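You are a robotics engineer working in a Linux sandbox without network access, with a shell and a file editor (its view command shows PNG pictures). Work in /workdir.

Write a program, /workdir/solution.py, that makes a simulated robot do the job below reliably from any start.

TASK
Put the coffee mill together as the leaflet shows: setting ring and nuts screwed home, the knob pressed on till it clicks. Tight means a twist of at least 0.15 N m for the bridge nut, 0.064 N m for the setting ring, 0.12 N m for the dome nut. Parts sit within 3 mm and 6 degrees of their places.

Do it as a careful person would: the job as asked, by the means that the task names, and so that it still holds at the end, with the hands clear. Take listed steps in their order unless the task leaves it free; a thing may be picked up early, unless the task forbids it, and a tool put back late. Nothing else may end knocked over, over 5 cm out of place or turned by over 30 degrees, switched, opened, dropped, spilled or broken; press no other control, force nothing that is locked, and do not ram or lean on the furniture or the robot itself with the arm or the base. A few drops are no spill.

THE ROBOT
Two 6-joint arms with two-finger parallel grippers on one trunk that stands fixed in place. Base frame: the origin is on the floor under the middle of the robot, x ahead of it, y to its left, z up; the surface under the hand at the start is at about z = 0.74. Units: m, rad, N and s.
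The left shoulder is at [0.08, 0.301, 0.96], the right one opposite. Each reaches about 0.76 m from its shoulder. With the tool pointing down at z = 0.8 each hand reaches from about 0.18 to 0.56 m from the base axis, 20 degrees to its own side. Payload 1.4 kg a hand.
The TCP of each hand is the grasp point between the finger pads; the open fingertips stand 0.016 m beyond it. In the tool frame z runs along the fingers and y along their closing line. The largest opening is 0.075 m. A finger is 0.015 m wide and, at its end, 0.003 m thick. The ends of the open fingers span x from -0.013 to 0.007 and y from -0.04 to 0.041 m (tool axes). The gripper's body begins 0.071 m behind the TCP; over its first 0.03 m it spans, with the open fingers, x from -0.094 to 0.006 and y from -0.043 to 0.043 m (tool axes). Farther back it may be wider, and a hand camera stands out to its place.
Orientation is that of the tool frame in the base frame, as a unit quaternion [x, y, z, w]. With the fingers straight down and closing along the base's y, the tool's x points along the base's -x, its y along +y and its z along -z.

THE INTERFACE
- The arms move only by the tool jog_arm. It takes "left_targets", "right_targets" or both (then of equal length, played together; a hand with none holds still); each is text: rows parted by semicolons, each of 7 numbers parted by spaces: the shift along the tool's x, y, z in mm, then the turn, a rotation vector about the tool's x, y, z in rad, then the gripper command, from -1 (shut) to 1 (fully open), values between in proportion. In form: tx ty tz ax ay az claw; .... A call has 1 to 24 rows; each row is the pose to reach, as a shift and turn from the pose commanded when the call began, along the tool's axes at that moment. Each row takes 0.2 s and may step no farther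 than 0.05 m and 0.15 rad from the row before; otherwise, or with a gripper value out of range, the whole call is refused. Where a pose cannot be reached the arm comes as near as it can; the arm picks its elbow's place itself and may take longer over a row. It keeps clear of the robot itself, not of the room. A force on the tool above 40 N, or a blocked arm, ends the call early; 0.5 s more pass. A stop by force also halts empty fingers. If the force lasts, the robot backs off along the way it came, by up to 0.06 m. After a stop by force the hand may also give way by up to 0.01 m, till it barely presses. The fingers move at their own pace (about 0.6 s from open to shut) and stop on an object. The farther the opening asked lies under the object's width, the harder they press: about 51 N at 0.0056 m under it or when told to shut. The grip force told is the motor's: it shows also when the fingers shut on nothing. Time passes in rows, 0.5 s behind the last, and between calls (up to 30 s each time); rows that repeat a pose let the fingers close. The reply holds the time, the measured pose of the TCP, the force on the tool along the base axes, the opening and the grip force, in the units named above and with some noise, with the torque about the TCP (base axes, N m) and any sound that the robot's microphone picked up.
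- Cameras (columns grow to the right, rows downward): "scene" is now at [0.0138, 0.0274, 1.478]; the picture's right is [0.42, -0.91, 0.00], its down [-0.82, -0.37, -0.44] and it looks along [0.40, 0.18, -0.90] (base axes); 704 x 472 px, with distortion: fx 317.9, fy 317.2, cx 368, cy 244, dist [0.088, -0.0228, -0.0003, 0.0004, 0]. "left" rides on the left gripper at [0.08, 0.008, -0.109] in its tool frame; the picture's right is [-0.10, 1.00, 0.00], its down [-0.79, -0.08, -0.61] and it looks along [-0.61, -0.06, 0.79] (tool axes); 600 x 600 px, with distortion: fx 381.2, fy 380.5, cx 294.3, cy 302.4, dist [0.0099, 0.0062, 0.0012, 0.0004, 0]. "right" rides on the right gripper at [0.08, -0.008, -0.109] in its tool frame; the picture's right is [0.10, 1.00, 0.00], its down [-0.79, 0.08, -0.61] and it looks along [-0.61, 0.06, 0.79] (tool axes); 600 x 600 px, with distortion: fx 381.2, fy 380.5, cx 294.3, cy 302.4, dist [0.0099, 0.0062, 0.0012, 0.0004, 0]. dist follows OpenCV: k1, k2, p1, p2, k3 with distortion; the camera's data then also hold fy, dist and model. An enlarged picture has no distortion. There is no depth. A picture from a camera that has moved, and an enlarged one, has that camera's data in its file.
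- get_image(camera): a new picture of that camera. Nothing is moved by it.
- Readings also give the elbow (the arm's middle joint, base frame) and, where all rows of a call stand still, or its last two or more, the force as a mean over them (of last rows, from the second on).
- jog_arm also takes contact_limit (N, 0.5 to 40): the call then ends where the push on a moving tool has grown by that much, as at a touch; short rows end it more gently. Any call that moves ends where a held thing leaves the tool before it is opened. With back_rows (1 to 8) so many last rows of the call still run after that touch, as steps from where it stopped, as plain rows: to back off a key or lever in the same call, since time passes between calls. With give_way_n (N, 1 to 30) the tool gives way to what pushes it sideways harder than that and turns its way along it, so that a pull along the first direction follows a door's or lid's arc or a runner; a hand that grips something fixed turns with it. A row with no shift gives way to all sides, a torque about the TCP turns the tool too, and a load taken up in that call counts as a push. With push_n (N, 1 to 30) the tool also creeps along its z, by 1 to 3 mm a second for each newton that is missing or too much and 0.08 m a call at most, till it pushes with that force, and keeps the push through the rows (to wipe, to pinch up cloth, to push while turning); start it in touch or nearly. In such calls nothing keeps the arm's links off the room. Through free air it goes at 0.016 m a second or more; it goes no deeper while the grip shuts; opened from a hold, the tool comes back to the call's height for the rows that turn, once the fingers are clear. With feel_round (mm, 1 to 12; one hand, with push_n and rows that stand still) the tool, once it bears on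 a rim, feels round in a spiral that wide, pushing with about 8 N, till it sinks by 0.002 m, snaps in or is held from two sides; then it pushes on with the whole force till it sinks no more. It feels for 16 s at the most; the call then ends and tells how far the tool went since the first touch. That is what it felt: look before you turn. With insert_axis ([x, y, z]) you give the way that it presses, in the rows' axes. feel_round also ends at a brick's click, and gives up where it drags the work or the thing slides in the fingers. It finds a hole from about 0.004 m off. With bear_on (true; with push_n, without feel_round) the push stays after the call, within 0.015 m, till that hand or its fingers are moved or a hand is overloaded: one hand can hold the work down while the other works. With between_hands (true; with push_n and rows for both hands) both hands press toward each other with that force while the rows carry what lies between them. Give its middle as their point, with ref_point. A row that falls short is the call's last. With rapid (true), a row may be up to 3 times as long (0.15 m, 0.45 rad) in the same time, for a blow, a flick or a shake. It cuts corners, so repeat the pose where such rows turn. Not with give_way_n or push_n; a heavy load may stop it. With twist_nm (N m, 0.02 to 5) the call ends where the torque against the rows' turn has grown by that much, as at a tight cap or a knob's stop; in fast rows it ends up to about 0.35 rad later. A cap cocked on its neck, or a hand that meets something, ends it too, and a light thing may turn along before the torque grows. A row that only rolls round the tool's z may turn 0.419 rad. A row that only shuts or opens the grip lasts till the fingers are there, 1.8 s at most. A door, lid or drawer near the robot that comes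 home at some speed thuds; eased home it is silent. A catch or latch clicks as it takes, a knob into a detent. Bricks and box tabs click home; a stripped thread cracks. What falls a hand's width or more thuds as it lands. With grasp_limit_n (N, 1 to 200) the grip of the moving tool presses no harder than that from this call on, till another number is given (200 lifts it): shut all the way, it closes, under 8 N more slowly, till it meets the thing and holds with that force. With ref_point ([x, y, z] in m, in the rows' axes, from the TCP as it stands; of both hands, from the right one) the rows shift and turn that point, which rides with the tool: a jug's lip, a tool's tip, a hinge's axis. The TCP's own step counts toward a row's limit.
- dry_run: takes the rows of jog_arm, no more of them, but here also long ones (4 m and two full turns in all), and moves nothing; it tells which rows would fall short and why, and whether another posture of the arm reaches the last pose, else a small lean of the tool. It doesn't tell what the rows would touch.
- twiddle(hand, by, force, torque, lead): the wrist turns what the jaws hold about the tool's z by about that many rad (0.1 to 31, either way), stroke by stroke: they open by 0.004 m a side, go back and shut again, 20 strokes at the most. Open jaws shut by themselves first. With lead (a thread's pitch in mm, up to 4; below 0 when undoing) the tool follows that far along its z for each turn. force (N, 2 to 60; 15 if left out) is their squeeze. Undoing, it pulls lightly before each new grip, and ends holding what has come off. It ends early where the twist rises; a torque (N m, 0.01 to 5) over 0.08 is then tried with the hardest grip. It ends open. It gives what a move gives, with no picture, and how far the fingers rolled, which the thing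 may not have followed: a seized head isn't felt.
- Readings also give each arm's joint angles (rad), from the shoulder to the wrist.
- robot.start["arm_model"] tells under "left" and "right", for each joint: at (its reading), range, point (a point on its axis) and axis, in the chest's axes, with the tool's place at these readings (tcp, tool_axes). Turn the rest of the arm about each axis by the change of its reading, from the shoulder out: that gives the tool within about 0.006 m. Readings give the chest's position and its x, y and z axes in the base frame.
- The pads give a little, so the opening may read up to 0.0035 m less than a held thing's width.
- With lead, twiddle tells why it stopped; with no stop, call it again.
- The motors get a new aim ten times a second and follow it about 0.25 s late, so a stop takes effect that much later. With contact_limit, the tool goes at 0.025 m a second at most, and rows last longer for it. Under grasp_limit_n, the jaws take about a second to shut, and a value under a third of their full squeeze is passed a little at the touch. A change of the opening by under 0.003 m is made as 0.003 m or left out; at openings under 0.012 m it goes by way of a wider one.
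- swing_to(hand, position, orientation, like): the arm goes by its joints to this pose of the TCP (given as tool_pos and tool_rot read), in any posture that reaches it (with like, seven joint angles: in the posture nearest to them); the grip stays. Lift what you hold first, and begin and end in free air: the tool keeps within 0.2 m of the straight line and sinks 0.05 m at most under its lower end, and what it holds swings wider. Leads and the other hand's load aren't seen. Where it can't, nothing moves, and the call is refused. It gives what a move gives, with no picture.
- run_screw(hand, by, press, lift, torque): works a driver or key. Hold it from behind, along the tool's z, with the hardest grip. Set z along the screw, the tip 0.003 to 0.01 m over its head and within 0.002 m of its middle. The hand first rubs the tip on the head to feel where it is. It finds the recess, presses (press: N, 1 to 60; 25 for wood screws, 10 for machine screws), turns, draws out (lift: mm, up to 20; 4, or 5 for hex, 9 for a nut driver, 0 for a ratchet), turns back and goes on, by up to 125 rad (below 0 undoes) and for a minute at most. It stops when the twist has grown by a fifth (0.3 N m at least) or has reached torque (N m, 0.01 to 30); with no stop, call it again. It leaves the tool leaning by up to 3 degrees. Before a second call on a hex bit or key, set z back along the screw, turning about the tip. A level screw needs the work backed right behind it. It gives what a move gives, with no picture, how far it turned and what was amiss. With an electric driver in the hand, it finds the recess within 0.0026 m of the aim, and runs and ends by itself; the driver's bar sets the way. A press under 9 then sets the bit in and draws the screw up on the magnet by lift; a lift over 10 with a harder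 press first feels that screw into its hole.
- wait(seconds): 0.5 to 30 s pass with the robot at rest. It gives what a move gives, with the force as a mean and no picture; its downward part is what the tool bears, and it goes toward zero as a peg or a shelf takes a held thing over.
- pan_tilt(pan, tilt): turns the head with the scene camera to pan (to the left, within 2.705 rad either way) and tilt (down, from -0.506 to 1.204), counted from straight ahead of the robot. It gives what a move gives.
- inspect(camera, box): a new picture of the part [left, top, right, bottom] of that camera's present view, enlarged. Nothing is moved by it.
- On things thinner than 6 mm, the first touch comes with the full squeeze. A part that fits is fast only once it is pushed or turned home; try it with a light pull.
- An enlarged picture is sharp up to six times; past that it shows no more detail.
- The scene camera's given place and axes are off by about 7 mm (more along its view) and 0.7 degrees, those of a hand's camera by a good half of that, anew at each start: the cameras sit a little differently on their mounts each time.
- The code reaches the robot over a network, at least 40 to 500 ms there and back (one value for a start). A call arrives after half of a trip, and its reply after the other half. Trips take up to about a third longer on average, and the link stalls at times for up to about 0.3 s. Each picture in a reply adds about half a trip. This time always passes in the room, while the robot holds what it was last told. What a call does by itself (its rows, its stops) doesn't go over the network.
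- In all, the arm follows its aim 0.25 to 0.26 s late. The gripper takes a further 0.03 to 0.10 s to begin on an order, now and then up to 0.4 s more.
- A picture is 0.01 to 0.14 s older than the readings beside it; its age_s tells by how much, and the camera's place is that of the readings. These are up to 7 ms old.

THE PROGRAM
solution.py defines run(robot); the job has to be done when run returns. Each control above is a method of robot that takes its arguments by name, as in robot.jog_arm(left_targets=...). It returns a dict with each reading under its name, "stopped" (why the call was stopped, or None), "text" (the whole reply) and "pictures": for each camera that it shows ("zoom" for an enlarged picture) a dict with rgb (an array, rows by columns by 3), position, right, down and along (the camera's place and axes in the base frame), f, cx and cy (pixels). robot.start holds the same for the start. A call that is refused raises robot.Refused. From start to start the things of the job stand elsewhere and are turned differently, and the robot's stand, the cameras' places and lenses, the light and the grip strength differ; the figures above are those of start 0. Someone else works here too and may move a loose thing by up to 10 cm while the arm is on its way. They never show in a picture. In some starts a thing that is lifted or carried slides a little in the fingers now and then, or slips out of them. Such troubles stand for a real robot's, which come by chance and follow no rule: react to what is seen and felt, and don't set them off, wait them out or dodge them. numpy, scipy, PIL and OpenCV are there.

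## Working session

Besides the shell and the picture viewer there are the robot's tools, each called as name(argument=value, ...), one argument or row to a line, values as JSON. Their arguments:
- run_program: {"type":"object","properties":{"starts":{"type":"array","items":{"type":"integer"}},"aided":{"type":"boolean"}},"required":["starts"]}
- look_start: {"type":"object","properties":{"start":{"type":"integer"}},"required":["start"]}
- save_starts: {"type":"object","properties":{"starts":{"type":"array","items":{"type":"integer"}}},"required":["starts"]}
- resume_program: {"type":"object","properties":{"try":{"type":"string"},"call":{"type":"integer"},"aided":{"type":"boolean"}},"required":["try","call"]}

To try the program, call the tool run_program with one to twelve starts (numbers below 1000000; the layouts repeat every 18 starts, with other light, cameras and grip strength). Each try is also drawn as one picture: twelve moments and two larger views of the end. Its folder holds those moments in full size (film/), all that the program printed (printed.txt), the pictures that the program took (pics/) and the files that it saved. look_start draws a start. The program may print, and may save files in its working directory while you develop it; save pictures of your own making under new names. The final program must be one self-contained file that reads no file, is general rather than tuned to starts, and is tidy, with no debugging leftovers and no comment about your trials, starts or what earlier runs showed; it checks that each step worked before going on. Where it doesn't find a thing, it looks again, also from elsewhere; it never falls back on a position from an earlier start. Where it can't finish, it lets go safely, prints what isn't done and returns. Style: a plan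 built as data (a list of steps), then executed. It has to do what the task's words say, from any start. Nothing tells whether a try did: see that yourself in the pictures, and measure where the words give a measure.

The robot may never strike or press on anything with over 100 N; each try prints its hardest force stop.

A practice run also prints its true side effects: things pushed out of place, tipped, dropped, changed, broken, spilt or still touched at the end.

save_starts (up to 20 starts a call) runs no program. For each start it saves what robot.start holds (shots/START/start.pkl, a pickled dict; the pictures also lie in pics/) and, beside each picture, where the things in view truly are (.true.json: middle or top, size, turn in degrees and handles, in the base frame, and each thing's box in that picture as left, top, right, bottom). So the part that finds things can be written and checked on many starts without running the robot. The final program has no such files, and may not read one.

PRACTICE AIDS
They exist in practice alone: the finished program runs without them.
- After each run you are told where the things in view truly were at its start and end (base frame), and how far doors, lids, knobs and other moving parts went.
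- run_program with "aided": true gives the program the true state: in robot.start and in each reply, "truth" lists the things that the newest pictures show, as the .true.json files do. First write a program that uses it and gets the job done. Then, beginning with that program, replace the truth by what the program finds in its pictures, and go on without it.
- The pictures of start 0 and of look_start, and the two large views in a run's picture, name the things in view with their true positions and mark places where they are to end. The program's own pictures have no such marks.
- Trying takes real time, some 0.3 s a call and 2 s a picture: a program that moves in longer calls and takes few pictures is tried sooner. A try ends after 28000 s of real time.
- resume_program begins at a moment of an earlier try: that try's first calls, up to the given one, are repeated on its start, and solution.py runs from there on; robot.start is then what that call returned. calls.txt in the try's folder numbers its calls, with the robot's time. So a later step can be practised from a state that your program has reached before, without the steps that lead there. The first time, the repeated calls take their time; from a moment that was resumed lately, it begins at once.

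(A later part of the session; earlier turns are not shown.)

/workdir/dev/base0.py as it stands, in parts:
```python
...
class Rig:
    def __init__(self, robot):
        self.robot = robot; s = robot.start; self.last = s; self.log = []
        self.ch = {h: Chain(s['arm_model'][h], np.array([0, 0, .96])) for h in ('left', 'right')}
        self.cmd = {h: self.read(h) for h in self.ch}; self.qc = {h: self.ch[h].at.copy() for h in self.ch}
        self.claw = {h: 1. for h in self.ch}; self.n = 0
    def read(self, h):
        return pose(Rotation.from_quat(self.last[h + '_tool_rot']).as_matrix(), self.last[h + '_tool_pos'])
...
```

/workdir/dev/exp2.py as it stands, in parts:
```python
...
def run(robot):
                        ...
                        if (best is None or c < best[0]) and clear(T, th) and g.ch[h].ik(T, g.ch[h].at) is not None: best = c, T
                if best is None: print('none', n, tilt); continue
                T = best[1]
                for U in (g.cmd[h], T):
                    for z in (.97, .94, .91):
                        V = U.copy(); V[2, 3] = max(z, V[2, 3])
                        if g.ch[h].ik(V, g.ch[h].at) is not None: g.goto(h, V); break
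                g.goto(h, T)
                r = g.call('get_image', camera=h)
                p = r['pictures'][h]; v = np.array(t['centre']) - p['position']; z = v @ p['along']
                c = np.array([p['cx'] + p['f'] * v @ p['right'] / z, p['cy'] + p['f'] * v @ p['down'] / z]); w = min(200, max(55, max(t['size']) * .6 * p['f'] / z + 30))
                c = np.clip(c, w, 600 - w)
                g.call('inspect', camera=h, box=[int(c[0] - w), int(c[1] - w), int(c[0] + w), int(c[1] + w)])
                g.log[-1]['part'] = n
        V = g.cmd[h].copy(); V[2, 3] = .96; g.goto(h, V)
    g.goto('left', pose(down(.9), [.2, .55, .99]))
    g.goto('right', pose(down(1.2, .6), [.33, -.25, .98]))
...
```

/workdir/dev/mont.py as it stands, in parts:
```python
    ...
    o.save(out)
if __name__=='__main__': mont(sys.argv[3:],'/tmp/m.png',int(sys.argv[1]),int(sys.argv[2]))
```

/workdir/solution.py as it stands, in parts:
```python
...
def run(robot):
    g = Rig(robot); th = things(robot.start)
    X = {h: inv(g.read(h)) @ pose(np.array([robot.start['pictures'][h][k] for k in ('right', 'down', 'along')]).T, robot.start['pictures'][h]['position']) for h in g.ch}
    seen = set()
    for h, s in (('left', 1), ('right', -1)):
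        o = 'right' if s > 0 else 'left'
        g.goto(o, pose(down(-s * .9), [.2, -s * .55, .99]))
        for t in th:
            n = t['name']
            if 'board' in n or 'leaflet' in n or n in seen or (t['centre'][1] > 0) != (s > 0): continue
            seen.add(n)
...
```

```bash
mkdir -p /workdir/src && cd /workdir
cat > src/10_geometry.py <<'EOF'
# ---------------------------------------------------------------- rigid motions

MM = 0.001
UP = np.array([0.0, 0.0, 1.0])


def unit(v):
    v = np.asarray(v, float)
    return v / (np.linalg.norm(v, axis=-1, keepdims=True) + 1e-12)


def norm(v):
    return float(np.linalg.norm(v))


def skew(v):
    return np.array([[0, -v[2], v[1]], [v[2], 0, -v[0]], [-v[1], v[0], 0]])


def rot(v):
    return cv2.Rodrigues(np.array(v, float))[0]


def rotvec(R):
    return Rotation.from_matrix(R).as_rotvec()


def pose(R=None, p=(0, 0, 0)):
    T = np.eye(4)
    if R is not None:
        T[:3, :3] = R
    T[:3, 3] = p
    return T


def shift(x=0.0, y=0.0, z=0.0):
    return pose(None, (x, y, z))


def turn(x=0.0, y=0.0, z=0.0):
    return pose(rot((x, y, z)))


def inv(T):
    return pose(T[:3, :3].T, -T[:3, :3].T @ T[:3, 3])


def apply(T, points):
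    return np.asarray(points) @ T[:3, :3].T + T[:3, 3]


def nudged(T, d):
    """T shifted by d[:3] and turned about its own origin by d[3:], both in its parent's axes."""
    return pose(rot(d[3:]) @ T[:3, :3], T[:3, 3] + d[:3])


def gap(A, B):
    """The nudge that takes pose A to pose B."""
    return np.r_[B[:3, 3] - A[:3, 3], rotvec(B[:3, :3] @ A[:3, :3].T)]


def swing(a, b):
    """The least rotation that takes direction a to direction b."""
    axis = np.cross(a, b)
    if norm(axis) < 1e-9:
        axis = np.cross(a, (0.6, 0.8, 0.0)) * 1e-9
    return rot(axis / (norm(axis) + 1e-30) * np.arctan2(norm(axis), np.dot(a, b)))


def angle(a, b):
    return float(np.arccos(np.clip(np.dot(unit(a), unit(b)), -1, 1)))


def yaw_of(T):
    return float(np.arctan2(T[1, 0], T[0, 0]))


def wrap(a, period=2 * np.pi):
    return (a + period / 2) % period - period / 2
EOF
cat > src/20_mesh.py <<'EOF'
# ---------------------------------------------------------------- shapes

def circle(r, n=28, at=(0, 0)):
    a = np.arange(n) * 2 * np.pi / n
    return np.c_[np.cos(a), np.sin(a)] * r + at


def rounded(width, depth, r=0.0, n=4):
    """Outline of a rectangle with round corners."""
    a = np.linspace(0, np.pi / 2, n) if r else np.zeros(1)
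    corners = ((1, 1), (-1, 1), (-1, -1), (1, -1))
    return np.vstack([np.c_[np.cos(a + k * np.pi / 2), np.sin(a + k * np.pi / 2)] * r
                      + (x * (width / 2 - r), y * (depth / 2 - r)) for k, (x, y) in enumerate(corners)])


def level(outline, z):
    return np.c_[outline, np.full(len(outline), float(z))]


def lathe(profile, n=28, at=(0, 0)):
    """Rings of a turned piece. The profile lists (radius, height), outward and up."""
    return np.array([level(circle(r, n, at), z) for r, z in profile])


def capped(*rings):
    ends = [np.tile(ring.mean(0), (len(ring), 1)) for ring in (rings[0], rings[-1])]
    return np.array([ends[0], *rings, ends[1]])


def slab(outline, z0, z1):
    return capped(level(outline, z0), level(outline, z1))


def block(x0, x1, y0, y1, z0, z1):
    return slab(np.array([(x1, y1), (x0, y1), (x0, y0), (x1, y0)], float), z0, z1)


class Shape:
    """A surface made of pieces (material, rings in mm), with the edges that can show in a picture.

    Marks are closed lines drawn on upward faces, such as the rims of holes."""

    CREASE = np.cos(np.radians(33))

    def __init__(self, pieces, marks=()):
        quads, paint, ends, sides = [], [], [], []
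        for material, rings in pieces:
            a = rings * MM
            b = np.roll(a, -1, 1)
            face = unit(np.cross(b[1:] - a[:-1], a[1:] - b[:-1]))
            closed = np.allclose(a[0], a[-1])
            below = np.concatenate([face[-1:] if closed else face[:1], face[:-1]])
            quads.append(np.stack([a[:-1], b[:-1], b[1:], a[1:]], 2).reshape(-1, 4, 3))
            paint += [material] * len(quads[-1])
            ends += [np.stack([a[:-1], b[:-1]], 2), np.stack([a[:-1], a[1:]], 2)]
            sides += [np.stack([below, face], 2), np.stack([np.roll(face, 1, 1), face], 2)]
        ends = np.concatenate([e.reshape(-1, 2, 3) for e in ends])
        sides = np.concatenate([s.reshape(-1, 2, 3) for s in sides])
        bend = (sides[:, 0] * sides[:, 1]).sum(1)
        crease = bend < self.CREASE
        keep = (bend < 0.9999) & (np.linalg.norm(ends[:, 0] - ends[:, 1], axis=1) > 1e-6)
        self.ends, self.sides, self.crease = ends[keep], sides[keep], crease[keep]
        for line in marks:
            self.ends = np.concatenate([self.ends, np.stack([line, np.roll(line, -1, 0)], 1) * MM])
            self.sides = np.concatenate([self.sides, np.tile(UP, (len(line), 2, 1))])
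            self.crease = np.r_[self.crease, np.ones(len(line), bool)]
        quads = np.concatenate(quads)
        tris = np.concatenate([quads[:, :3], quads[:, [0, 2, 3]]])
        cross = np.cross(tris[:, 1] - tris[:, 0], tris[:, 2] - tris[:, 0])
        area = np.linalg.norm(cross, axis=1) / 2
        real = area > 1e-12
        self.tris, self.normals, self.area = tris[real], unit(cross[real]), area[real]
        self.paint = np.array(paint * 2)[real]
        self.corners = np.unique(self.tris.reshape(-1, 3).round(6), axis=0)
        self.low, self.high = self.corners.min(0), self.corners.max(0)
        self.centre = (self.low + self.high) / 2
        self.radius = np.linalg.norm(self.corners - self.centre, axis=1).max()

    def scatter(self, count):
        """Points spread evenly over the surface, and the triangle that each lies on."""
        rng = np.random.default_rng(0)
        which = np.searchsorted(np.cumsum(self.area), (np.arange(count) + 0.5) / count * self.area.sum())
        weights = rng.dirichlet((1, 1, 1), count)
        return (self.tris[which] * weights[:, :, None]).sum(1), which
EOF
cat > src/30_view.py <<'EOF'
# ---------------------------------------------------------------- pictures

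class View:
    """A picture without distortion. T is where its camera is thought to be."""

    def __init__(self, picture):
        rgb = picture['rgb']
        self.f, self.c = float(picture['f']), np.array([picture['cx'], picture['cy']], float)
        if 'dist' in picture:
            given = np.array([[self.f, 0, self.c[0]], [0, picture['fy'], self.c[1]], [0, 0, 1]])
            square = np.array([[self.f, 0, self.c[0]], [0, self.f, self.c[1]], [0, 0, 1]])
            maps = cv2.initUndistortRectifyMap(given, np.array(picture['dist'], float), None, square,
                                               rgb.shape[1::-1], cv2.CV_32FC1)
            rgb = cv2.remap(rgb, *maps, cv2.INTER_CUBIC, borderMode=cv2.BORDER_REPLICATE)
        self.rgb = rgb
        self.size = np.array(rgb.shape[1::-1])
        self.told = camera_pose(picture)
        self.T = self.told
        self.tone = np.log(cv2.GaussianBlur(rgb.astype(np.float32), (0, 0), 0.7) + 25)

    def pixels(self, points):
        """Where points given in the camera's frame show."""
        return points[..., :2] / np.maximum(points[..., 2:], 0.005) * self.f + self.c

    def project(self, points):
        return self.pixels(apply(inv(self.T), points))

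    def rays(self, pixels):
        flat = (np.asarray(pixels, float) - self.c) / self.f
        return np.concatenate([flat, np.ones(flat.shape[:-1] + (1,))], -1) @ self.T[:3, :3].T

    def on_level(self, pixels, z):
        rays = self.rays(pixels)
        return self.T[:3, 3] + rays * (z - self.T[2, 3]) / np.minimum(rays[..., 2:], -1e-3)

    def within(self, pixels, margin=3):
        return ((pixels > margin) & (pixels < self.size - 1 - margin)).all(-1)

    def contrast(self, pixels, normals, reach):
        """How sharply the colour changes along each normal, from -reach to reach pixels."""
        steps = np.arange(-reach - 1, reach + 2)[None, :, None] * normals[:, None]
        along = np.c_[-normals[:, 1], normals[:, 0]]
        line = sum(cv2.remap(self.tone, (pixels + k * along)[:, None].astype(np.float32) + steps.astype(np.float32),
                             None, cv2.INTER_LINEAR, borderMode=cv2.BORDER_REPLICATE) for k in (-1.5, 0, 1.5)) / 3
        return colour_change(line[:, 2:] - line[:, :-2])


def camera_pose(picture):
    axes = np.array([picture['right'], picture['down'], picture['along']], float).T
    return pose(Rotation.from_matrix(axes).as_matrix(), picture['position'])


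def colour_change(step):
    """Size of a step in tone. A change of hue counts for more than one of brightness, which shadows also make."""
    grey = step.mean(-1, keepdims=True)
    return np.sqrt(grey[..., 0] ** 2 + 2 * ((step - grey) ** 2).sum(-1))


def hidden(points, solids, slack=0.0008):
    """Which points lie behind any of the solids (shape, pose), all in the camera's frame."""
    depth = np.linalg.norm(points, axis=1)
    rays = points / depth[:, None]
    out = np.zeros(len(points), bool)
    for shape, T in solids:
        centre = apply(T, shape.centre)
        ahead = rays @ centre
        near = np.flatnonzero(~out & (centre @ centre - ahead ** 2 < shape.radius ** 2)
                              & (depth > ahead - shape.radius))
        if not len(near):
            continue
        eye = -T[:3, :3].T @ T[:3, 3]
        plane = ((shape.tris[:, 0] - eye) * shape.normals).sum(1)
        front = plane < 0
        a, b, c = (shape.tris[front] - eye).transpose(1, 0, 2)
        d = (rays[near] @ T[:3, :3]).astype(np.float32)
        inside = np.ones((len(near), len(a)), bool)
        for u, v in ((a, b), (b, c), (c, a)):
            inside &= d @ unit(np.cross(u, v)).T.astype(np.float32) <= 1e-7
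        i, j = np.nonzero(inside)
        meet = plane[front][j] / np.minimum((d[i] * shape.normals[front][j]).sum(1), -1e-9)
        out[near[i[meet < depth[near[i]] - slack]]] = True
    return out


def outline(view, shape, T, others=(), count=200):
    """Points on the visible edges of a shape at T (camera's frame), in the shape's own frame.

    Returns the points, the edge each is on, and whether it lies on a silhouette."""
    eye = -T[:3, :3].T @ T[:3, 3]
    facing = np.einsum('ijk,ik->ij', shape.sides, eye - shape.ends[:, 0]) > 0
    rim = facing[:, 0] != facing[:, 1]
    edges = np.flatnonzero(rim | shape.crease & facing[:, 0])
    ends = apply(T, shape.ends[edges])
    edges, ends = edges[ends[:, :, 2].max(1) > 0.02], ends[ends[:, :, 2].max(1) > 0.02]
    seen = np.clip(view.pixels(ends), -view.size, 2 * view.size)
    length = np.linalg.norm(seen[:, 1] - seen[:, 0], axis=1)
    total = np.cumsum(length)
    if not len(edges) or total[-1] < 8:
        return np.zeros((0, 3)), np.zeros(0, int), np.zeros(0, bool)
    marks = np.arange(1.0, total[-1], max(2.0, total[-1] / (count * 8)))
    k = np.searchsorted(total, marks)
    part = ((total[k] - marks) / length[k])[:, None]
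    edges = edges[k]
    points = shape.ends[edges, 0] * part + shape.ends[edges, 1] * (1 - part)
    there = apply(T, points)
    keep = np.flatnonzero((there[:, 2] > 0.02) & view.within(view.pixels(there)))
    if len(keep) > 1.5 * count:
        keep = keep[np.linspace(0, len(keep) - 1, int(1.5 * count)).astype(int)]
    keep = keep[~hidden(there[keep], [(shape, T), *others])]
    return points[keep], edges[keep], rim[edges[keep]]


def edge_normals(view, shape, T, points, edges):
    way = unit(shape.ends[edges, 1] - shape.ends[edges, 0])
    along = unit(view.pixels(apply(T, points + way * 1e-4)) - view.pixels(apply(T, points)))
    return np.c_[-along[:, 1], along[:, 0]]


def peaks(contrast, count=4):
    """Offsets and strengths of the sharpest edges in each row of a contrast table."""
    left, middle, right = contrast[:, :-2], contrast[:, 1:-1], contrast[:, 2:]
    strength = np.where((middle > left) & (middle >= right), middle, 0)
    best = np.argsort(-strength, 1)[:, :count]
    left, middle, right, strength = (np.take_along_axis(v, best, 1) for v in (left, middle, right, strength))
    offset = best + 1 - (contrast.shape[1] - 1) / 2 + 0.5 * (left - right) / np.minimum(left - 2 * middle + right, -1e-6)
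    return np.where(strength > 0, offset, 1e3), strength ** 2 / (strength ** 2 + 0.07 ** 2)
EOF
cat > src/00_head.py <<'EOF'
import cv2
import numpy as np
from scipy.spatial.transform import Rotation
EOF
cat > dev/shapes_par.py <<'EOF'
P0=dict(
 case=dict(bw=128,bh=8,br=3,ww=108,wd=108,wt=9,tz0=60,tw=120,tz1=72,tr=6,seat=22.5,sd=6,thr=18,px=50,pr=6,pz=108,sr=3,sz=128),
 drawer=dict(fw=100,fh=44,ft=8,bw=84,bl=95,bh=40,wt=5,kz=22,kr=9,k0=10,k1=20,sr=4.5,y0=-41.5),
 burr=dict(R=22,H=18,ri=19,rb=15,c=.7),
 spindle=dict(sr=4,s1=5,R=13.5,c1=8,c2=26,r2=7,r=4,t0=68,t1=84,sq=2.9,q1=94,tr=2.5,H=104),
 funnel=dict(R=42,ri=40,H=36,th=20,tz=10,ro=25,oz=8),
 bridge=dict(L=62,w=12,H=8,R=16,hr=7.5,px=50,er=3.7),
 bush=dict(R=11,H=15,r=7,s=7,h=4.6),
 red=dict(R=14,H=2,h=4.7),lock=dict(R=12,H=2,h=4.6),
 ring=dict(R=17.7,H=9,h=4.4),nut=dict(R=9.8,H=11,h=3.3),
 dome=dict(R=8.8,H=16,s=12.5,r=4),
 knob=dict(r0=8,r1=9,z1=8,r2=13,z2=21,r3=14,z3=27,r4=11.5,z4=32.5,r5=6,z5=34.5,H=35),
 crank=dict(R=12,H=8,L=82,r=9,w=6,a0=3,a1=8,e0=3,e1=8,pr=3,pz=27,sq=3.1),
 boardL=dict(a=280,b=300,H=10),boardR=dict(a=280,b=300,H=10),
)
def stadium(x0,x1,w,n=9):
    a=np.linspace(-np.pi/2,np.pi/2,n); h=np.c_[np.cos(a),np.sin(a)]*w
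    return np.vstack([h+(x1,0),-h+(x0,0)])
def mk(name,p):
    class A: pass
    a=A(); a.__dict__.update(p); S=Shape
    if name=='case':
        x=a.ww/2;y=a.wd/2
        return S([('w',slab(rounded(a.bw,a.bw,a.br),0,a.bh)),('w',block(-x,-x+a.wt,-y,y,a.bh,a.tz0)),('w',block(x-a.wt,x,-y,y,a.bh,a.tz0)),('w',block(-x+a.wt,x-a.wt,y-a.wt,y-.01,a.bh,a.tz0)),
          ('w',slab(rounded(a.tw,a.tw,a.tr),a.tz0,a.tz1))]+[('b',lathe([(0,a.tz1),(a.pr,a.tz1),(a.pr,a.pz),(a.sr,a.pz),(a.sr,a.sz),(0,a.sz)],20,(s*a.px,0))) for s in(-1,1)],[level(circle(a.seat),a.tz1)])
    if name=='drawer':
        y=a.y0;k=lathe([(0,0),(a.sr,0),(a.sr,a.k0),(a.kr,a.k0),(a.kr,a.k1),(0,a.k1)],20)@rot([np.pi/2,0,0]).T+(0,y,a.kz)
        o=rounded(a.bw,a.bl)+(0,y+a.ft+a.bl/2); i=rounded(a.bw-2*a.wt,a.bl-a.wt)+(0,y+a.ft+(a.bl-a.wt)/2)
        return S([('w',block(-a.fw/2,a.fw/2,y,y+a.ft,0,a.fh)),('b',k),('l',capped(level(o,0),level(o,a.bh),level(i,a.bh),level(i,5)))])
    if name=='burr': return S([('s',lathe([(a.rb,0),(a.R,0),(a.R,a.H-a.c),(a.R-a.c,a.H),(a.ri,a.H),(a.rb,0)],40))])
    if name=='spindle': return S([('s',lathe([(0,0),(a.sr,0),(a.sr,a.s1),(a.R,a.s1),(a.R,a.c1),(a.r2,a.c2),(a.r,a.c2),(a.r,a.t1),(0,a.t1)])),('s',block(-a.sq,a.sq,-a.sq,a.sq,a.t1,a.q1)),('s',lathe([(0,a.q1),(a.tr,a.q1),(a.tr,a.H),(0,a.H)],16))],[level(circle(a.r+.01),a.t0)])
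    if name=='funnel': return S([('b',lathe([(a.th+2.5,0),(a.ro,0),(a.ro,a.oz),(a.R,a.H),(a.ri,a.H),(a.th,a.tz),(a.th+2.5,0)],48))])
    if name=='bridge':
        t=np.arcsin(a.w/a.R); u=np.linspace(t,np.pi-t,8); arc=np.c_[np.cos(u),np.sin(u)]*a.R; e=stadium(0,a.L-a.w,a.w)[:9]; h=np.vstack([e,arc])
        return S([('k',slab(np.vstack([h,-h]),0,a.H))],[level(circle(a.hr),a.H)]+[level(circle(a.er,16,(s*a.px,0)),a.H) for s in(-1,1)])
    if name=='bush': return S([('c',lathe([(a.h,0),(a.r,0),(a.r,a.s),(a.R,a.s),(a.R,a.H),(a.h,a.H),(a.h,0)]))])
    if name in('red','lock','ring','nut'): return S([('c',lathe([(a.h,0),(a.R,0),(a.R,a.H),(a.h,a.H),(a.h,0)]))])
    if name=='dome': return S([('s',lathe([(0,0),(a.R,0),(a.R,a.s),(a.r,a.H),(0,a.H)]))])
    if name=='knob': return S([('w',lathe([(0,0),(a.r0,0),(a.r1,a.z1),(a.r2,a.z2),(a.r3,a.z3),(a.r4,a.z4),(a.r5,a.z5),(0,a.H)]))])
    if name=='crank': return S([('k',lathe([(0,0),(a.R,0),(a.R,a.H),(0,a.H)])),('k',block(0,a.L,-a.w,a.w,a.a0,a.a1-.01)),('k',lathe([(0,a.e0),(a.r,a.e0),(a.r,a.e1),(a.pr,a.e1),(a.pr,a.pz),(0,a.pz)],24,(a.L,0)))],[level(rounded(2*a.sq,2*a.sq),a.H)])
    if name[:5]=='board': return S([('l',slab(rounded(a.a,a.b),0,a.H))])
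NAMES={'mill case':'case','grounds drawer':'drawer','ring burr':'burr','burr spindle':'spindle','mill funnel':'funnel','bearing bridge':'bridge','spindle bush':'bush','thrust washer':'red','lock washer':'lock','mill crank':'crank','bridge nut':'nut','setting ring':'ring','dome nut':'dome','crank knob':'knob','crank parts board':'boardR','burr parts board':'boardL'}
EOF
cat > dev/common.py <<'EOF'
import pickle, glob, json, sys, time
for _f in ('00_head','10_geometry','20_mesh','30_view'): exec(open(f'/workdir/src/{_f}.py').read())
exec(open('/workdir/dev/shapes_par.py').read())
np.set_printoptions(precision=2, suppress=True, linewidth=200)
EOF
cat > dev/overlay0.py <<'EOF'
exec(open('/workdir/dev/common.py').read())
d=pickle.load(open('runs/008_start3/log.pkl','rb'))
Z=[e for e in d['log'] if e['name']=='inspect']
print([(i,e.get('part')) for i,e in enumerate(Z)])
e=Z[0]; print(e['args'],{k:v for k,v in e['reply']['pictures']['zoom'].items() if k!='rgb'})
p=d['start']['pictures']['left']; print(p['f'],p['cx'],p['cy'])
for e in Z[:8]:
    z=e['reply']['pictures']['zoom']; b=e['args']['box']; s=600/(b[2]-b[0])
    print(b, z['f'],z['cx'],z['cy'],'naive',p['f']*s,(p['cx']-b[0])*s,(p['cy']-b[1])*s)
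EOF
python3 dev/overlay0.py
```

```text
[(0, 'mill case'), (1, 'mill case'), (2, 'grounds drawer'), (3, 'grounds drawer'), (4, 'ring burr'), (5, 'ring burr'), (6, 'burr spindle'), (7, 'burr spindle'), (8, 'mill funnel'), (9, 'mill funnel'), (10, 'bearing bridge'), (11, 'bearing bridge'), (12, 'bridge nut'), (13, 'bridge nut'), (14, 'spindle bush'), (15, 'spindle bush'), (16, 'thrust washer'), (17, 'thrust washer'), (18, 'lock washer'), (19, 'lock washer'), (20, 'mill crank'), (21, 'mill crank'), (22, 'setting ring'), (23, 'setting ring'), (24, 'dome nut'), (25, 'dome nut'), (26, 'crank knob'), (27, 'crank knob'), (28, None), (29, None), (30, None), (31, None), (32, None)]
{'camera': 'left', 'box': [144, 30, 446, 332]} {'position': array([0.27, 0.11, 1.04]), 'right': array([ 0.1 ,  1.  , -0.01]), 'down': array([ 0.78, -0.07,  0.62]), 'along': array([ 0.62, -0.07, -0.78]), 'f': 758.9, 'cx': 298.6, 'cy': 540.9, 'age_s': 0.055}
381.2 294.3 302.4
[144, 30, 446, 332] 758.9 298.6 540.9 naive 757.3509933774834 298.60927152317885 541.1920529801324
[164, 50, 434, 320] 848.1 289.7 560.7 naive 847.1111111111111 289.5555555555556 560.8888888888889
[129, 16, 451, 338] 711.9 308.0 533.3 naive 710.3105590062112 308.0124223602485 533.6645962732919
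[125, 12, 453, 341] 696.9 309.6 529.2 naive 697.3170731707318 309.69512195121956 531.219512195122
[221, 103, 371, 253] 1524.3 293.1 797.8 naive 1524.8 293.20000000000005 797.5999999999999
[220, 115, 355, 249] 1693.7 330.2 835.5 naive 1694.2222222222222 330.2222222222223 832.8888888888888
[168, 52, 424, 309] 890.7 296.1 584.4 naive 893.4375 296.015625 586.875
[148, 36, 436, 323] 795.5 304.8 555.8 naive 794.1666666666667 304.7916666666667 555.0
```

```bash
cd /workdir && python3 - <<'EOF'
exec(open('/workdir/dev/common.py').read())
d=pickle.load(open('runs/008_start3/log.pkl','rb'))
L=d['log']
for i,e in enumerate(L):
    if e['name']=='inspect' and e.get('part') in('mill case','grounds drawer','mill crank','bearing bridge'):
        z=View(e['reply']['pictures']['zoom']); f=View(list(L[i-1]['reply']['pictures'].values())[0])
        z.c-=.5
        g=np.stack(np.meshgrid(np.arange(600),np.arange(600)),-1); px=((g-z.c)/z.f*f.f+f.c).astype(np.float32)
        w=cv2.remap(f.tone,px,None,cv2.INTER_CUBIC).mean(2); a=cv2.GaussianBlur(z.tone.mean(2),(0,0),z.f/f.f*.7)
        M=np.eye(2,3,dtype=np.float32); cc,M=cv2.findTransformECC(a,w,M,cv2.MOTION_AFFINE)
        print(e['part'],round(cc,3),(M@[300,300,1]-300)*f.f/z.f,(M[:,:2]-np.eye(2)).ravel()*100, np.degrees(gap(z.T,f.T)[3:]))
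EOF
```

```text
mill case 0.995 [-0.48 -0.38] [-0.02 -0.    0.05 -0.04] [-0.01 -0.01  0.01]
mill case 0.993 [ 0.03 -1.04] [-0.09 -0.29  0.07  0.11] [-0.   -0.01 -0.  ]
grounds drawer 0.998 [-0.47 -0.39] [-0.02 -0.03  0.06 -0.01] [ 0.   -0.02  0.01]
grounds drawer 0.993 [-0.47 -0.5 ] [-0.09 -0.06  0.02  0.06] [ 0.   -0.01  0.  ]
bearing bridge 0.989 [-0.39 -0.48] [ 0.1  -0.11  0.01  0.11] [-0.   -0.01  0.  ]
bearing bridge 0.997 [-0.45 -0.42] [-0.    0.02  0.08  0.01] [0. 0. 0.]
mill crank 0.994 [-0.44 -0.42] [ 0.07  0.01 -0.06  0.25] [ 0.   -0.01  0.  ]
mill crank 0.988 [-0.36 -0.37] [-0.01 -0.06 -0.05 -0.06] [ 0. -0.  0.]
```

```bash
cd /workdir && sed -i "s/np.array(\[picture\['cx'\], picture\['cy'\]\], float)/np.array([picture['cx'], picture['cy']]) - 0.5/" src/30_view.py && cat >> src/30_view.py <<'EOF'


class EdgeMap:
    """Edge strength of a picture by direction, made tolerant to a pixel or two, for sliding outlines over it."""

    WAYS = 8

    def __init__(self, view, scale=1.0, slack=1.2):
        self.scale = scale
        tone = view.tone if scale == 1 else cv2.resize(view.tone, None, fx=scale, fy=scale, interpolation=cv2.INTER_AREA)
        mix = np.vstack([np.full(3, 1 / 3), np.sqrt(2) * (np.eye(3) - 1 / 3)]).astype(np.float32)
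        gx, gy = (cv2.transform(cv2.Sobel(tone, cv2.CV_32F, *d, scale=0.25), mix) for d in ((1, 0), (0, 1)))
        xx, xy, yy = (np.einsum('ijk,ijk->ij', a, b) for a, b in ((gx, gx), (gx, gy), (gy, gy)))
        whole = xx + yy + 1e-9
        power = whole / (whole + 0.07 ** 2)
        self.maps = []
        for a in np.arange(self.WAYS) * np.pi / self.WAYS:
            c, s = float(np.cos(a)), float(np.sin(a))
            share = (c * c * xx + 2 * c * s * xy + s * s * yy) / whole
            share *= share
            strength = cv2.GaussianBlur(cv2.dilate(power * share * share, np.ones((3, 3), np.uint8)), (0, 0), slack)
            self.maps.append(strength - 0.6 * cv2.blur(strength, (15, 15)))

    def slide(self, pixels, normals, reach):
        """Mean edge strength under an outline for each shift of up to reach (x, y) of this map's pixels."""
        height, width = self.maps[0].shape
        rx, ry = reach
        total = np.zeros((2 * ry + 1, 2 * rx + 1), np.float32)
        ways = np.rint(np.arctan2(normals[:, 1], normals[:, 0]) / np.pi * self.WAYS).astype(int) % self.WAYS
        for (x, y), way in zip(np.rint((pixels + 0.5) * self.scale - 0.5).astype(int).tolist(), ways.tolist()):
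            x0, x1, y0, y1 = max(x - rx, 0), min(x + rx + 1, width), max(y - ry, 0), min(y + ry + 1, height)
            if x0 < x1 and y0 < y1:
                total[y0 - y + ry:y1 - y + ry, x0 - x + rx:x1 - x + rx] += self.maps[way][y0:y1, x0:x1]
        return total / max(len(pixels), 1)
EOF
cat > dev/ba.py <<'EOF'
exec(open('/workdir/dev/common.py').read())
import copy, os, scipy.sparse as sp, scipy.sparse.linalg as spl
def things(r):
    t=r['truth']; return t
PAR=copy.deepcopy(P0)
if os.path.exists('dev/par.json'):
    for k,v in json.load(open('dev/par.json')).items(): PAR[k].update({a:b for a,b in v.items() if a in PAR[k]})
SH={n:mk(n,PAR[n]) for n in PAR}
def truth_pose(t):
    n=NAMES[t['name']]; s=SH[n]; R=rot([0,0,np.radians(t['yaw'])])
    if n[:5]=='board': return pose(R,[*t['centre'][:2],.74])
    return pose(R,np.array(t['centre'])-R@s.centre)
def load(runs):
    bodies={}; stations=[]
    for run in runs:
        d=pickle.load(open(f'runs/{run}/log.pkl','rb')); lay=int(run.split('start')[1])%18
        for e in d['log']:
            if 'truth' in e['reply']:
                for t in e['reply']['truth']:
                    if t['name'] in NAMES and t['tilt']==0:
                        k=(run,NAMES[t['name']],round(t['centre'][1],1) if 'nut' in t['name'] else 0)
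                        if k not in bodies: bodies[k]=dict(name=k[1],T=truth_pose(t),T0=truth_pose(t),run=run)
            if e['name']=='get_image':
                h=e['args']['camera']; stations.append(dict(run=run,h=h,pics=[e['reply']['pictures'][h]],last=e['last'],cmd=e['cmd'][h],n=e['n'],model=d['start']['arm_model'][h]))
            if e['name']=='inspect' and e.get('part'): stations[-1]['pics'].append(e['reply']['pictures']['zoom']); stations[-1]['part']=e['part']
    for s in stations: s['T']=camera_pose(s['pics'][0]); s['told']=s['T'].copy()
    return list(bodies.values()),stations
MASK={}
def free(view,px,s):
    f=(px-view.c)/view.f*381+300
    m=np.zeros((600,600),np.uint8)
    poly=np.array([[0,430],[180,245],[225,255],[225,470],[390,460],[385,228],[420,228],[600,410],[600,600],[0,600]])
    if s['h']=='right': poly[:,0]=590-poly[:,0]; poly[[0,-1],0]=600
    cv2.fillPoly(m,[poly],1); m=cv2.dilate(m,np.ones((21,21),np.uint8)); m[440:]=1
    f=np.clip(f,0,599).astype(int); return m[f[:,1],f[:,0]]==0
def samples(view,s,bodies,count=250):
    W=inv(s['T']); B=[b for b in bodies if b['run']==s['run']]; sol=[(SH[b['name']],W@b['T']) for b in B]; out=[]
    for b,(sh,T) in zip(B,sol):
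        c=apply(T,sh.centre)
        if c[2]<.02 or np.abs(view.pixels(c)-300).max()>320+sh.radius/c[2]*view.f*1.5: continue
        p,e,rim=outline(view,sh,T,[x for x in sol if x[1] is not T],count)
        if len(p)==0: continue
        px=view.pixels(apply(T,p)); k=free(view,px,s)
        if b['name'][:5]=='board': k&=p[:,2]>.009
        if k.sum()>5: out.append((b,p[k],e[k],px[k],edge_normals(view,sh,T,p[k],e[k])))
    return out
def coarse(s,bodies):
    v=View(s['pics'][0]); em=EdgeMap(v,.5); best=(-1,)
    S=samples(v,s,bodies,60)
    if not S: return 0
    X=np.vstack([apply(inv(s['T'])@b['T'],p) for b,p,_,_,_ in S]); N=np.vstack([x[4] for x in S])
    if len(X)<100: return 0
    piv=np.array([0,-.015,.13])
    for d in [np.zeros(3)]:
      for a in np.radians(np.arange(-5,5.1,1.25)):
        for b in np.radians(np.arange(-5,5.1,2.5)):
          for c in np.radians(np.arange(-5,5.1,2.5)):
            for dz in (-.008,0,.008):
              D=shift(*piv)@shift(0,0,dz)@turn(b,c,a)@shift(*-piv)
              sc=em.slide(v.pixels(apply(D,X[::3])),N[::3],(14,14)); i=np.unravel_index(sc.argmax(),sc.shape)
              if sc[i]>best[0]: best=(sc[i],D,(np.array(i[::-1])-14)*2)
    sc,D,sh=best; D=turn(-sh[1]/v.f/1.15,sh[0]/v.f/1.15,0)@D
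    s['T']=s['T']@inv(D); return sc
def draw(view,s,bodies,up=1):
    im=cv2.resize(view.rgb,None,fx=up,fy=up,interpolation=cv2.INTER_CUBIC) if up!=1 else view.rgb.copy()
    im=(255*(im/255)**.6).astype(np.uint8)
    for b,p,e,px,n in samples(view,s,bodies,300):
        for x in (px+.5)*up-.5: cv2.circle(im,tuple(np.rint(x*16).astype(int)),10,(0,255,255),-1,cv2.LINE_AA,4)
    return im
def adjust(bodies,stations,sig,free_par=(),free_body=True,inner=2):
    """one association pass; sig in full-picture px"""
    idx={}; n=0
    for s in stations: idx[id(s)]=n; n+=6
    for b in bodies: idx[id(b)]=n; n+=6
    pars=[(nm,k) for nm in free_par for k in PAR[nm]]; DS={}
    for nm,k in pars:
        idx[(nm,k)]=n; n+=1; q=dict(PAR[nm]); q[k]+=.001; sh=mk(nm,q)
        DS[(nm,k)]=(sh.ends-SH[nm].ends)/.001 if sh.ends.shape==SH[nm].ends.shape else None
    obs=[]
    for s in stations:
        for pic in s['pics']:
            v=View(pic); z=v.f/381; sg=max(.7,sig*z**.5) if sig<1 else sig*z
            for b,p,e,px,nr in samples(v,s,bodies):
                off,st=peaks(v.contrast(px,nr,int(3*sg+2)))
                Xw=apply(b['T'],p); X=apply(inv(s['T']),Xw)
                g=np.c_[nr,-(nr*X[:,:2]).sum(1)/X[:,2]]*v.f/X[:,2:]; gw=g@s['T'][:3,:3].T
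                J=[-gw,-np.cross(Xw-s['T'][:3,3],gw),gw,np.cross(Xw-b['T'][:3,3],gw)]
                cols=list(range(idx[id(s)],idx[id(s)]+6))+list(range(idx[id(b)],idx[id(b)]+6))
                E=SH[b['name']].ends[e]; fr=(np.linalg.norm(p-E[:,0],axis=1)/np.linalg.norm(E[:,1]-E[:,0],axis=1))[:,None]
                for nm,k in pars:
                    if nm==b['name'] and DS[(nm,k)] is not None:
                        D=DS[(nm,k)][e]; J.append(((D[:,0]*(1-fr)+D[:,1]*fr)@b['T'][:3,:3].T*gw).sum(1,keepdims=True)); cols.append(idx[(nm,k)])
                obs.append((np.hstack(J),np.array(cols),off,st,sg,s))
    x=np.zeros(n)
    for it in range(inner+2):
        H=np.zeros((n,n)); g=np.zeros(n)
        for s in stations: s['in']=0; s['all']=0
        for J,c,off,st,sg,s in obs:
            r=off-(J@x[c])[:,None]; w=st*np.exp(-.5*(r/sg)**2); tot=w.sum(1); m=(w*off).sum(1)/(tot+1e-12); W=tot/(tot+.15)
            s['in']+=W.sum(); s['all']+=len(W); W=W/sg**2*.2
            H[np.ix_(c,c)]+=J.T@(J*W[:,None]); g[c]+=J.T@(W*m)
        def prior(i,val,sd): H[i,i]+=1/sd**2; g[i]+=val/sd**2
        for s in stations:
            d=gap(s['T'],s['told'])
            for k in range(6): prior(idx[id(s)]+k,d[k],.02 if k<3 else .08)
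        for b in bodies:
            d=gap(b['T'],b['T0'])
            for k in range(6): prior(idx[id(b)]+k,d[k],(.0004,.0004,.0003,.0003,.0003,.006)[k]*(1 if free_body else .01))
        for nm,k in pars: prior(idx[(nm,k)],P0[nm][k]-PAR[nm][k],.1 if (nm,k) in FIXED else 3)
        x=np.linalg.solve(H,g)
    C=np.linalg.inv(H)
    for s in stations: i=idx[id(s)]; s['T']=nudged(s['T'],x[i:i+6]); s['sd']=np.sqrt(np.diag(C)[i:i+6]); s['cov']=C[i:i+6,i:i+6].copy()
    for b in bodies: i=idx[id(b)]; b['T']=nudged(b['T'],x[i:i+6])
    for nm,k in pars: PAR[nm][k]+=x[idx[(nm,k)]]
    for nm in free_par: SH[nm]=mk(nm,PAR[nm])
    return {p:np.sqrt(C[idx[p],idx[p]]) for p in pars}
FIXED={('boardL','H'),('boardR','H'),('case','px'),('bridge','px'),('drawer','y0')}
def sheet(items,bodies,out='/tmp/m.png',cols=4,size=480):
    ims=[]
    for s,k in items:
        im=cv2.resize(draw(View(s['pics'][k]),s,bodies),(size,size),interpolation=cv2.INTER_AREA); cv2.putText(im,f"{s['run'][2:]} {s['n']}",(3,14),0,.5,(255,255,0)); ims.append(im)
    while len(ims)%cols: ims.append(ims[0]*0)
    cv2.imwrite(out,np.vstack([np.hstack(ims[i:i+cols]) for i in range(0,len(ims),cols)])[...,::-1])
EOF
cat > /tmp/r1.py <<'EOF'
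exec(open('/workdir/dev/ba.py').read())
bodies,st=load(['006_start3','006_start21','006_start39','008_start3','008_start26'])
t=time.time()
for s in st: s['sc']=coarse(s,bodies)
print(time.time()-t,np.array([s['sc'] for s in st]))
st=[s for s in st if s['sc']>.15]
for sig in (5,3,2): adjust(bodies,st,sig,free_body=False)
pickle.dump((bodies,st),open('/tmp/ba1.pkl','wb'))
sheet([(s,0) for s in st[::len(st)//12]][:12],bodies)
EOF
time python3 /tmp/r1.py
```

```text
36.83367729187012 [0.53 0.51 0.5  0.51 0.5  0.5  0.5  0.46 0.52 0.48 0.5  0.5  0.45 0.5  0.49 0.48 0.52 0.51 0.46 0.39 0.5  0.53 0.51 0.42 0.52 0.51 0.5  0.51 0.5  0.46 0.49 0.45 0.55 0.48 0.5  0.51 0.45 0.51 0.51
 0.49 0.53 0.49 0.42 0.41 0.5  0.54 0.54 0.45 0.53 0.5  0.5  0.51 0.49 0.51 0.5  0.47 0.53 0.48 0.5  0.52 0.43 0.52 0.5  0.46 0.52 0.49 0.36 0.35 0.49 0.54 0.51 0.4  0.51 0.47 0.51 0.49 0.46 0.46
 0.51 0.52 0.53 0.1  0.51 0.53 0.51 0.   0.56 0.47 0.56 0.38 0.45 0.36 0.52 0.43 0.55 0.51 0.5  0.17 0.49 0.46 0.47 0.55 0.46 0.55 0.44 0.33 0.41 0.52 0.43 0.45 0.39 0.4  0.46 0.3  0.55 0.54 0.48
 0.41 0.51 0.22 0.5  0.48 0.53 0.45 0.54 0.51 0.58 0.46 0.5  0.45 0.54 0.44 0.5  0.51 0.   0.17 0.51 0.48 0.49 0.49 0.49 0.24 0.49 0.51 0.49 0.49 0.49 0.47]
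real	0m52.668s
user	0m54.106s
sys	0m1.660s
```

View /tmp/m.png

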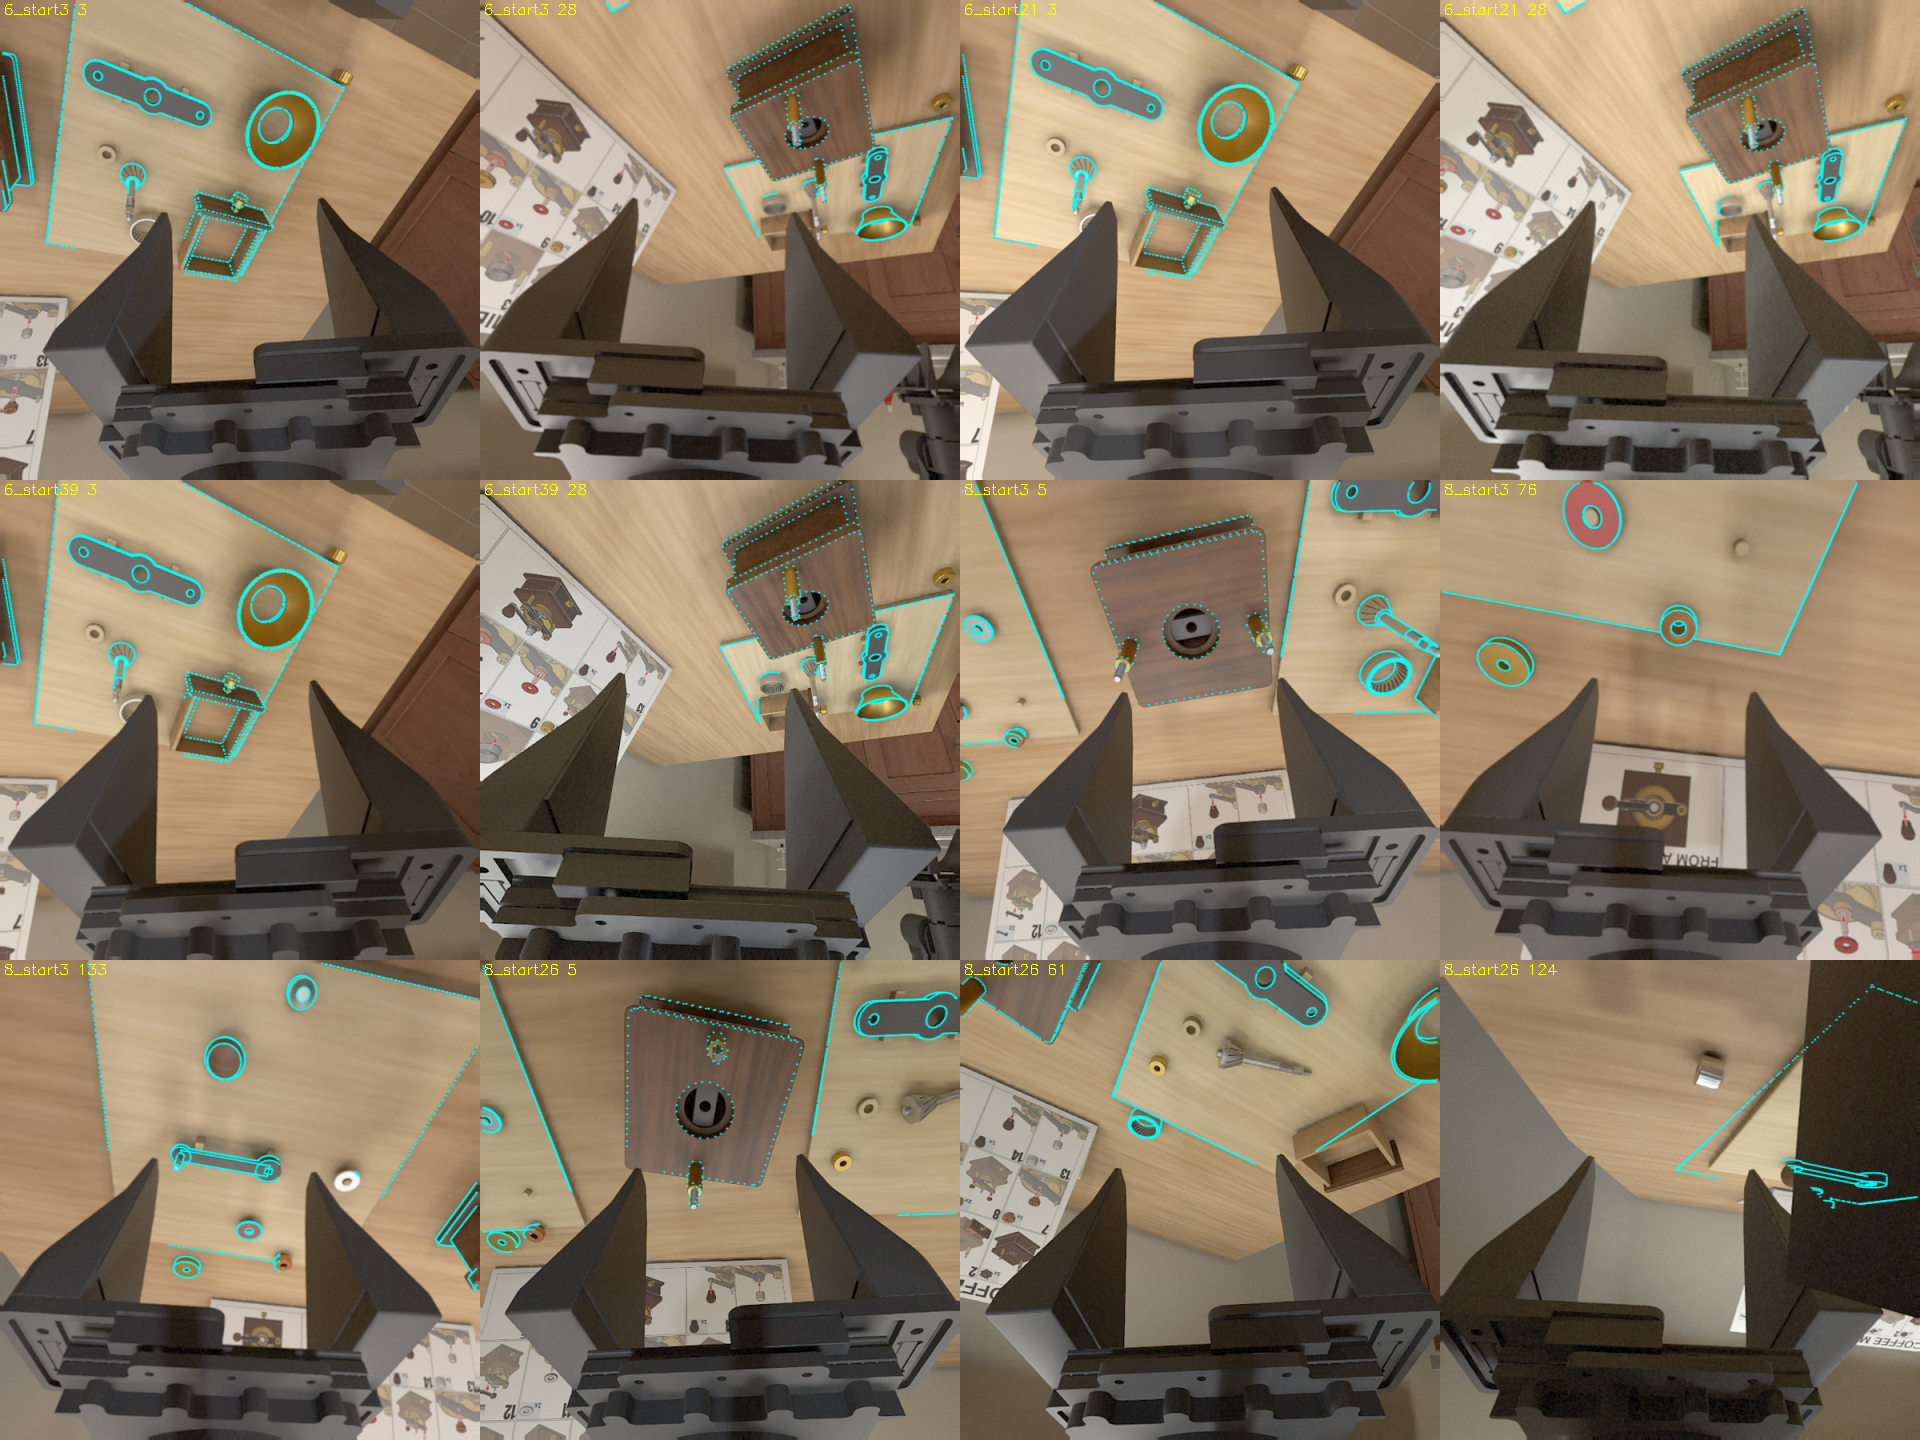

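```bash
cd /workdir && cat > /tmp/r2.py <<'EOF'
exec(open('/workdir/dev/ba.py').read())
bodies,st=pickle.load(open('/tmp/ba1.pkl','rb'))
st=[s for s in st if s['sc']>.4 and s['in']/s['all']>.45]
print(len(st))
for sig in (2.5,2,1.5,1.5,1.2,1,.8,.6,.6): sd=adjust(bodies,st,sig,free_par=list(PAR))
for n in PAR: print(n,' '.join(f"{k}={v:.2f}"+('?' if sd[(n,k)]>.2 else '') for k,v in PAR[n].items()))
json.dump(PAR,open('dev/par.json','w'))
pickle.dump((bodies,st),open('/tmp/ba2.pkl','wb'))
Z=[(s,1) for s in st if len(s['pics'])>1 and s['run']=='008_start3']
print([(s['n'],s['part']) for s,_ in Z])
sheet([z for z in Z if z[0]['part'] in('mill case','grounds drawer','burr spindle')],bodies,cols=3,size=600)
EOF
time python3 /tmp/r2.py
```

```text
132
case bw=126.47 bh=6.91 br=0.13? ww=108.46 wd=109.35 wt=9.13 tz0=55.90 tw=123.68 tz1=69.59 tr=6.07 seat=22.48 sd=6.00? thr=18.00? px=50.76 pr=5.66 pz=105.82 sr=2.55 sz=125.94
drawer fw=99.15 fh=43.21 ft=7.07 bw=87.62 bl=94.16 bh=37.42 wt=4.76 kz=24.13 kr=8.90 k0=10.49 k1=19.94 sr=2.21 y0=-41.25
burr R=20.81 H=18.58 ri=18.65 rb=17.29 c=2.13
spindle sr=4.00? s1=4.63 R=13.30 c1=10.30? c2=26.75 r2=6.68 r=3.84 t0=67.03 t1=83.06 sq=2.73 q1=93.66 tr=2.28 H=102.74
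funnel R=41.76 ri=39.69 H=35.99 th=21.65 tz=3.60 ro=25.09 oz=7.48?
bridge L=61.85 w=10.80 H=7.30 R=15.80 hr=7.59 px=50.77 er=3.79
bush R=10.97 H=13.91 r=6.79 s=6.28 h=4.21
red R=14.06 H=1.66 h=4.49
lock R=11.90 H=0.50 h=4.59
ring R=17.52 H=7.71 h=4.27
nut R=9.49 H=10.45? h=3.53
dome R=7.87 H=15.37 s=12.51 r=4.02
knob r0=8.46 r1=9.01? z1=6.63? r2=13.58 z2=20.97? r3=13.86 z3=23.61? r4=11.57 z4=31.22 r5=5.76? z5=33.84? H=35.00?
crank R=11.78 H=9.37 L=82.15 r=8.97 w=5.71 a0=5.24 a1=8.23 e0=5.31 e1=9.06 pr=2.60 pz=26.40 sq=3.05
boardL a=279.26 b=299.81 H=9.56
boardR a=279.35 b=299.68 H=9.46
[(5, 'mill case'), (10, 'mill case'), (15, 'grounds drawer'), (20, 'grounds drawer'), (25, 'ring burr'), (30, 'ring burr'), (35, 'burr spindle'), (40, 'burr spindle'), (45, 'mill funnel'), (55, 'bearing bridge'), (60, 'bearing bridge'), (65, 'bridge nut'), (76, 'spindle bush'), (80, 'spindle bush'), (85, 'thrust washer'), (95, 'lock washer'), (105, 'mill crank'), (110, 'mill crank'), (114, 'setting ring'), (118, 'setting ring'), (123, 'dome nut'), (133, 'crank knob'), (138, 'crank knob')]
real	0m37.704s
user	0m42.660s
sys	0m1.585s
```

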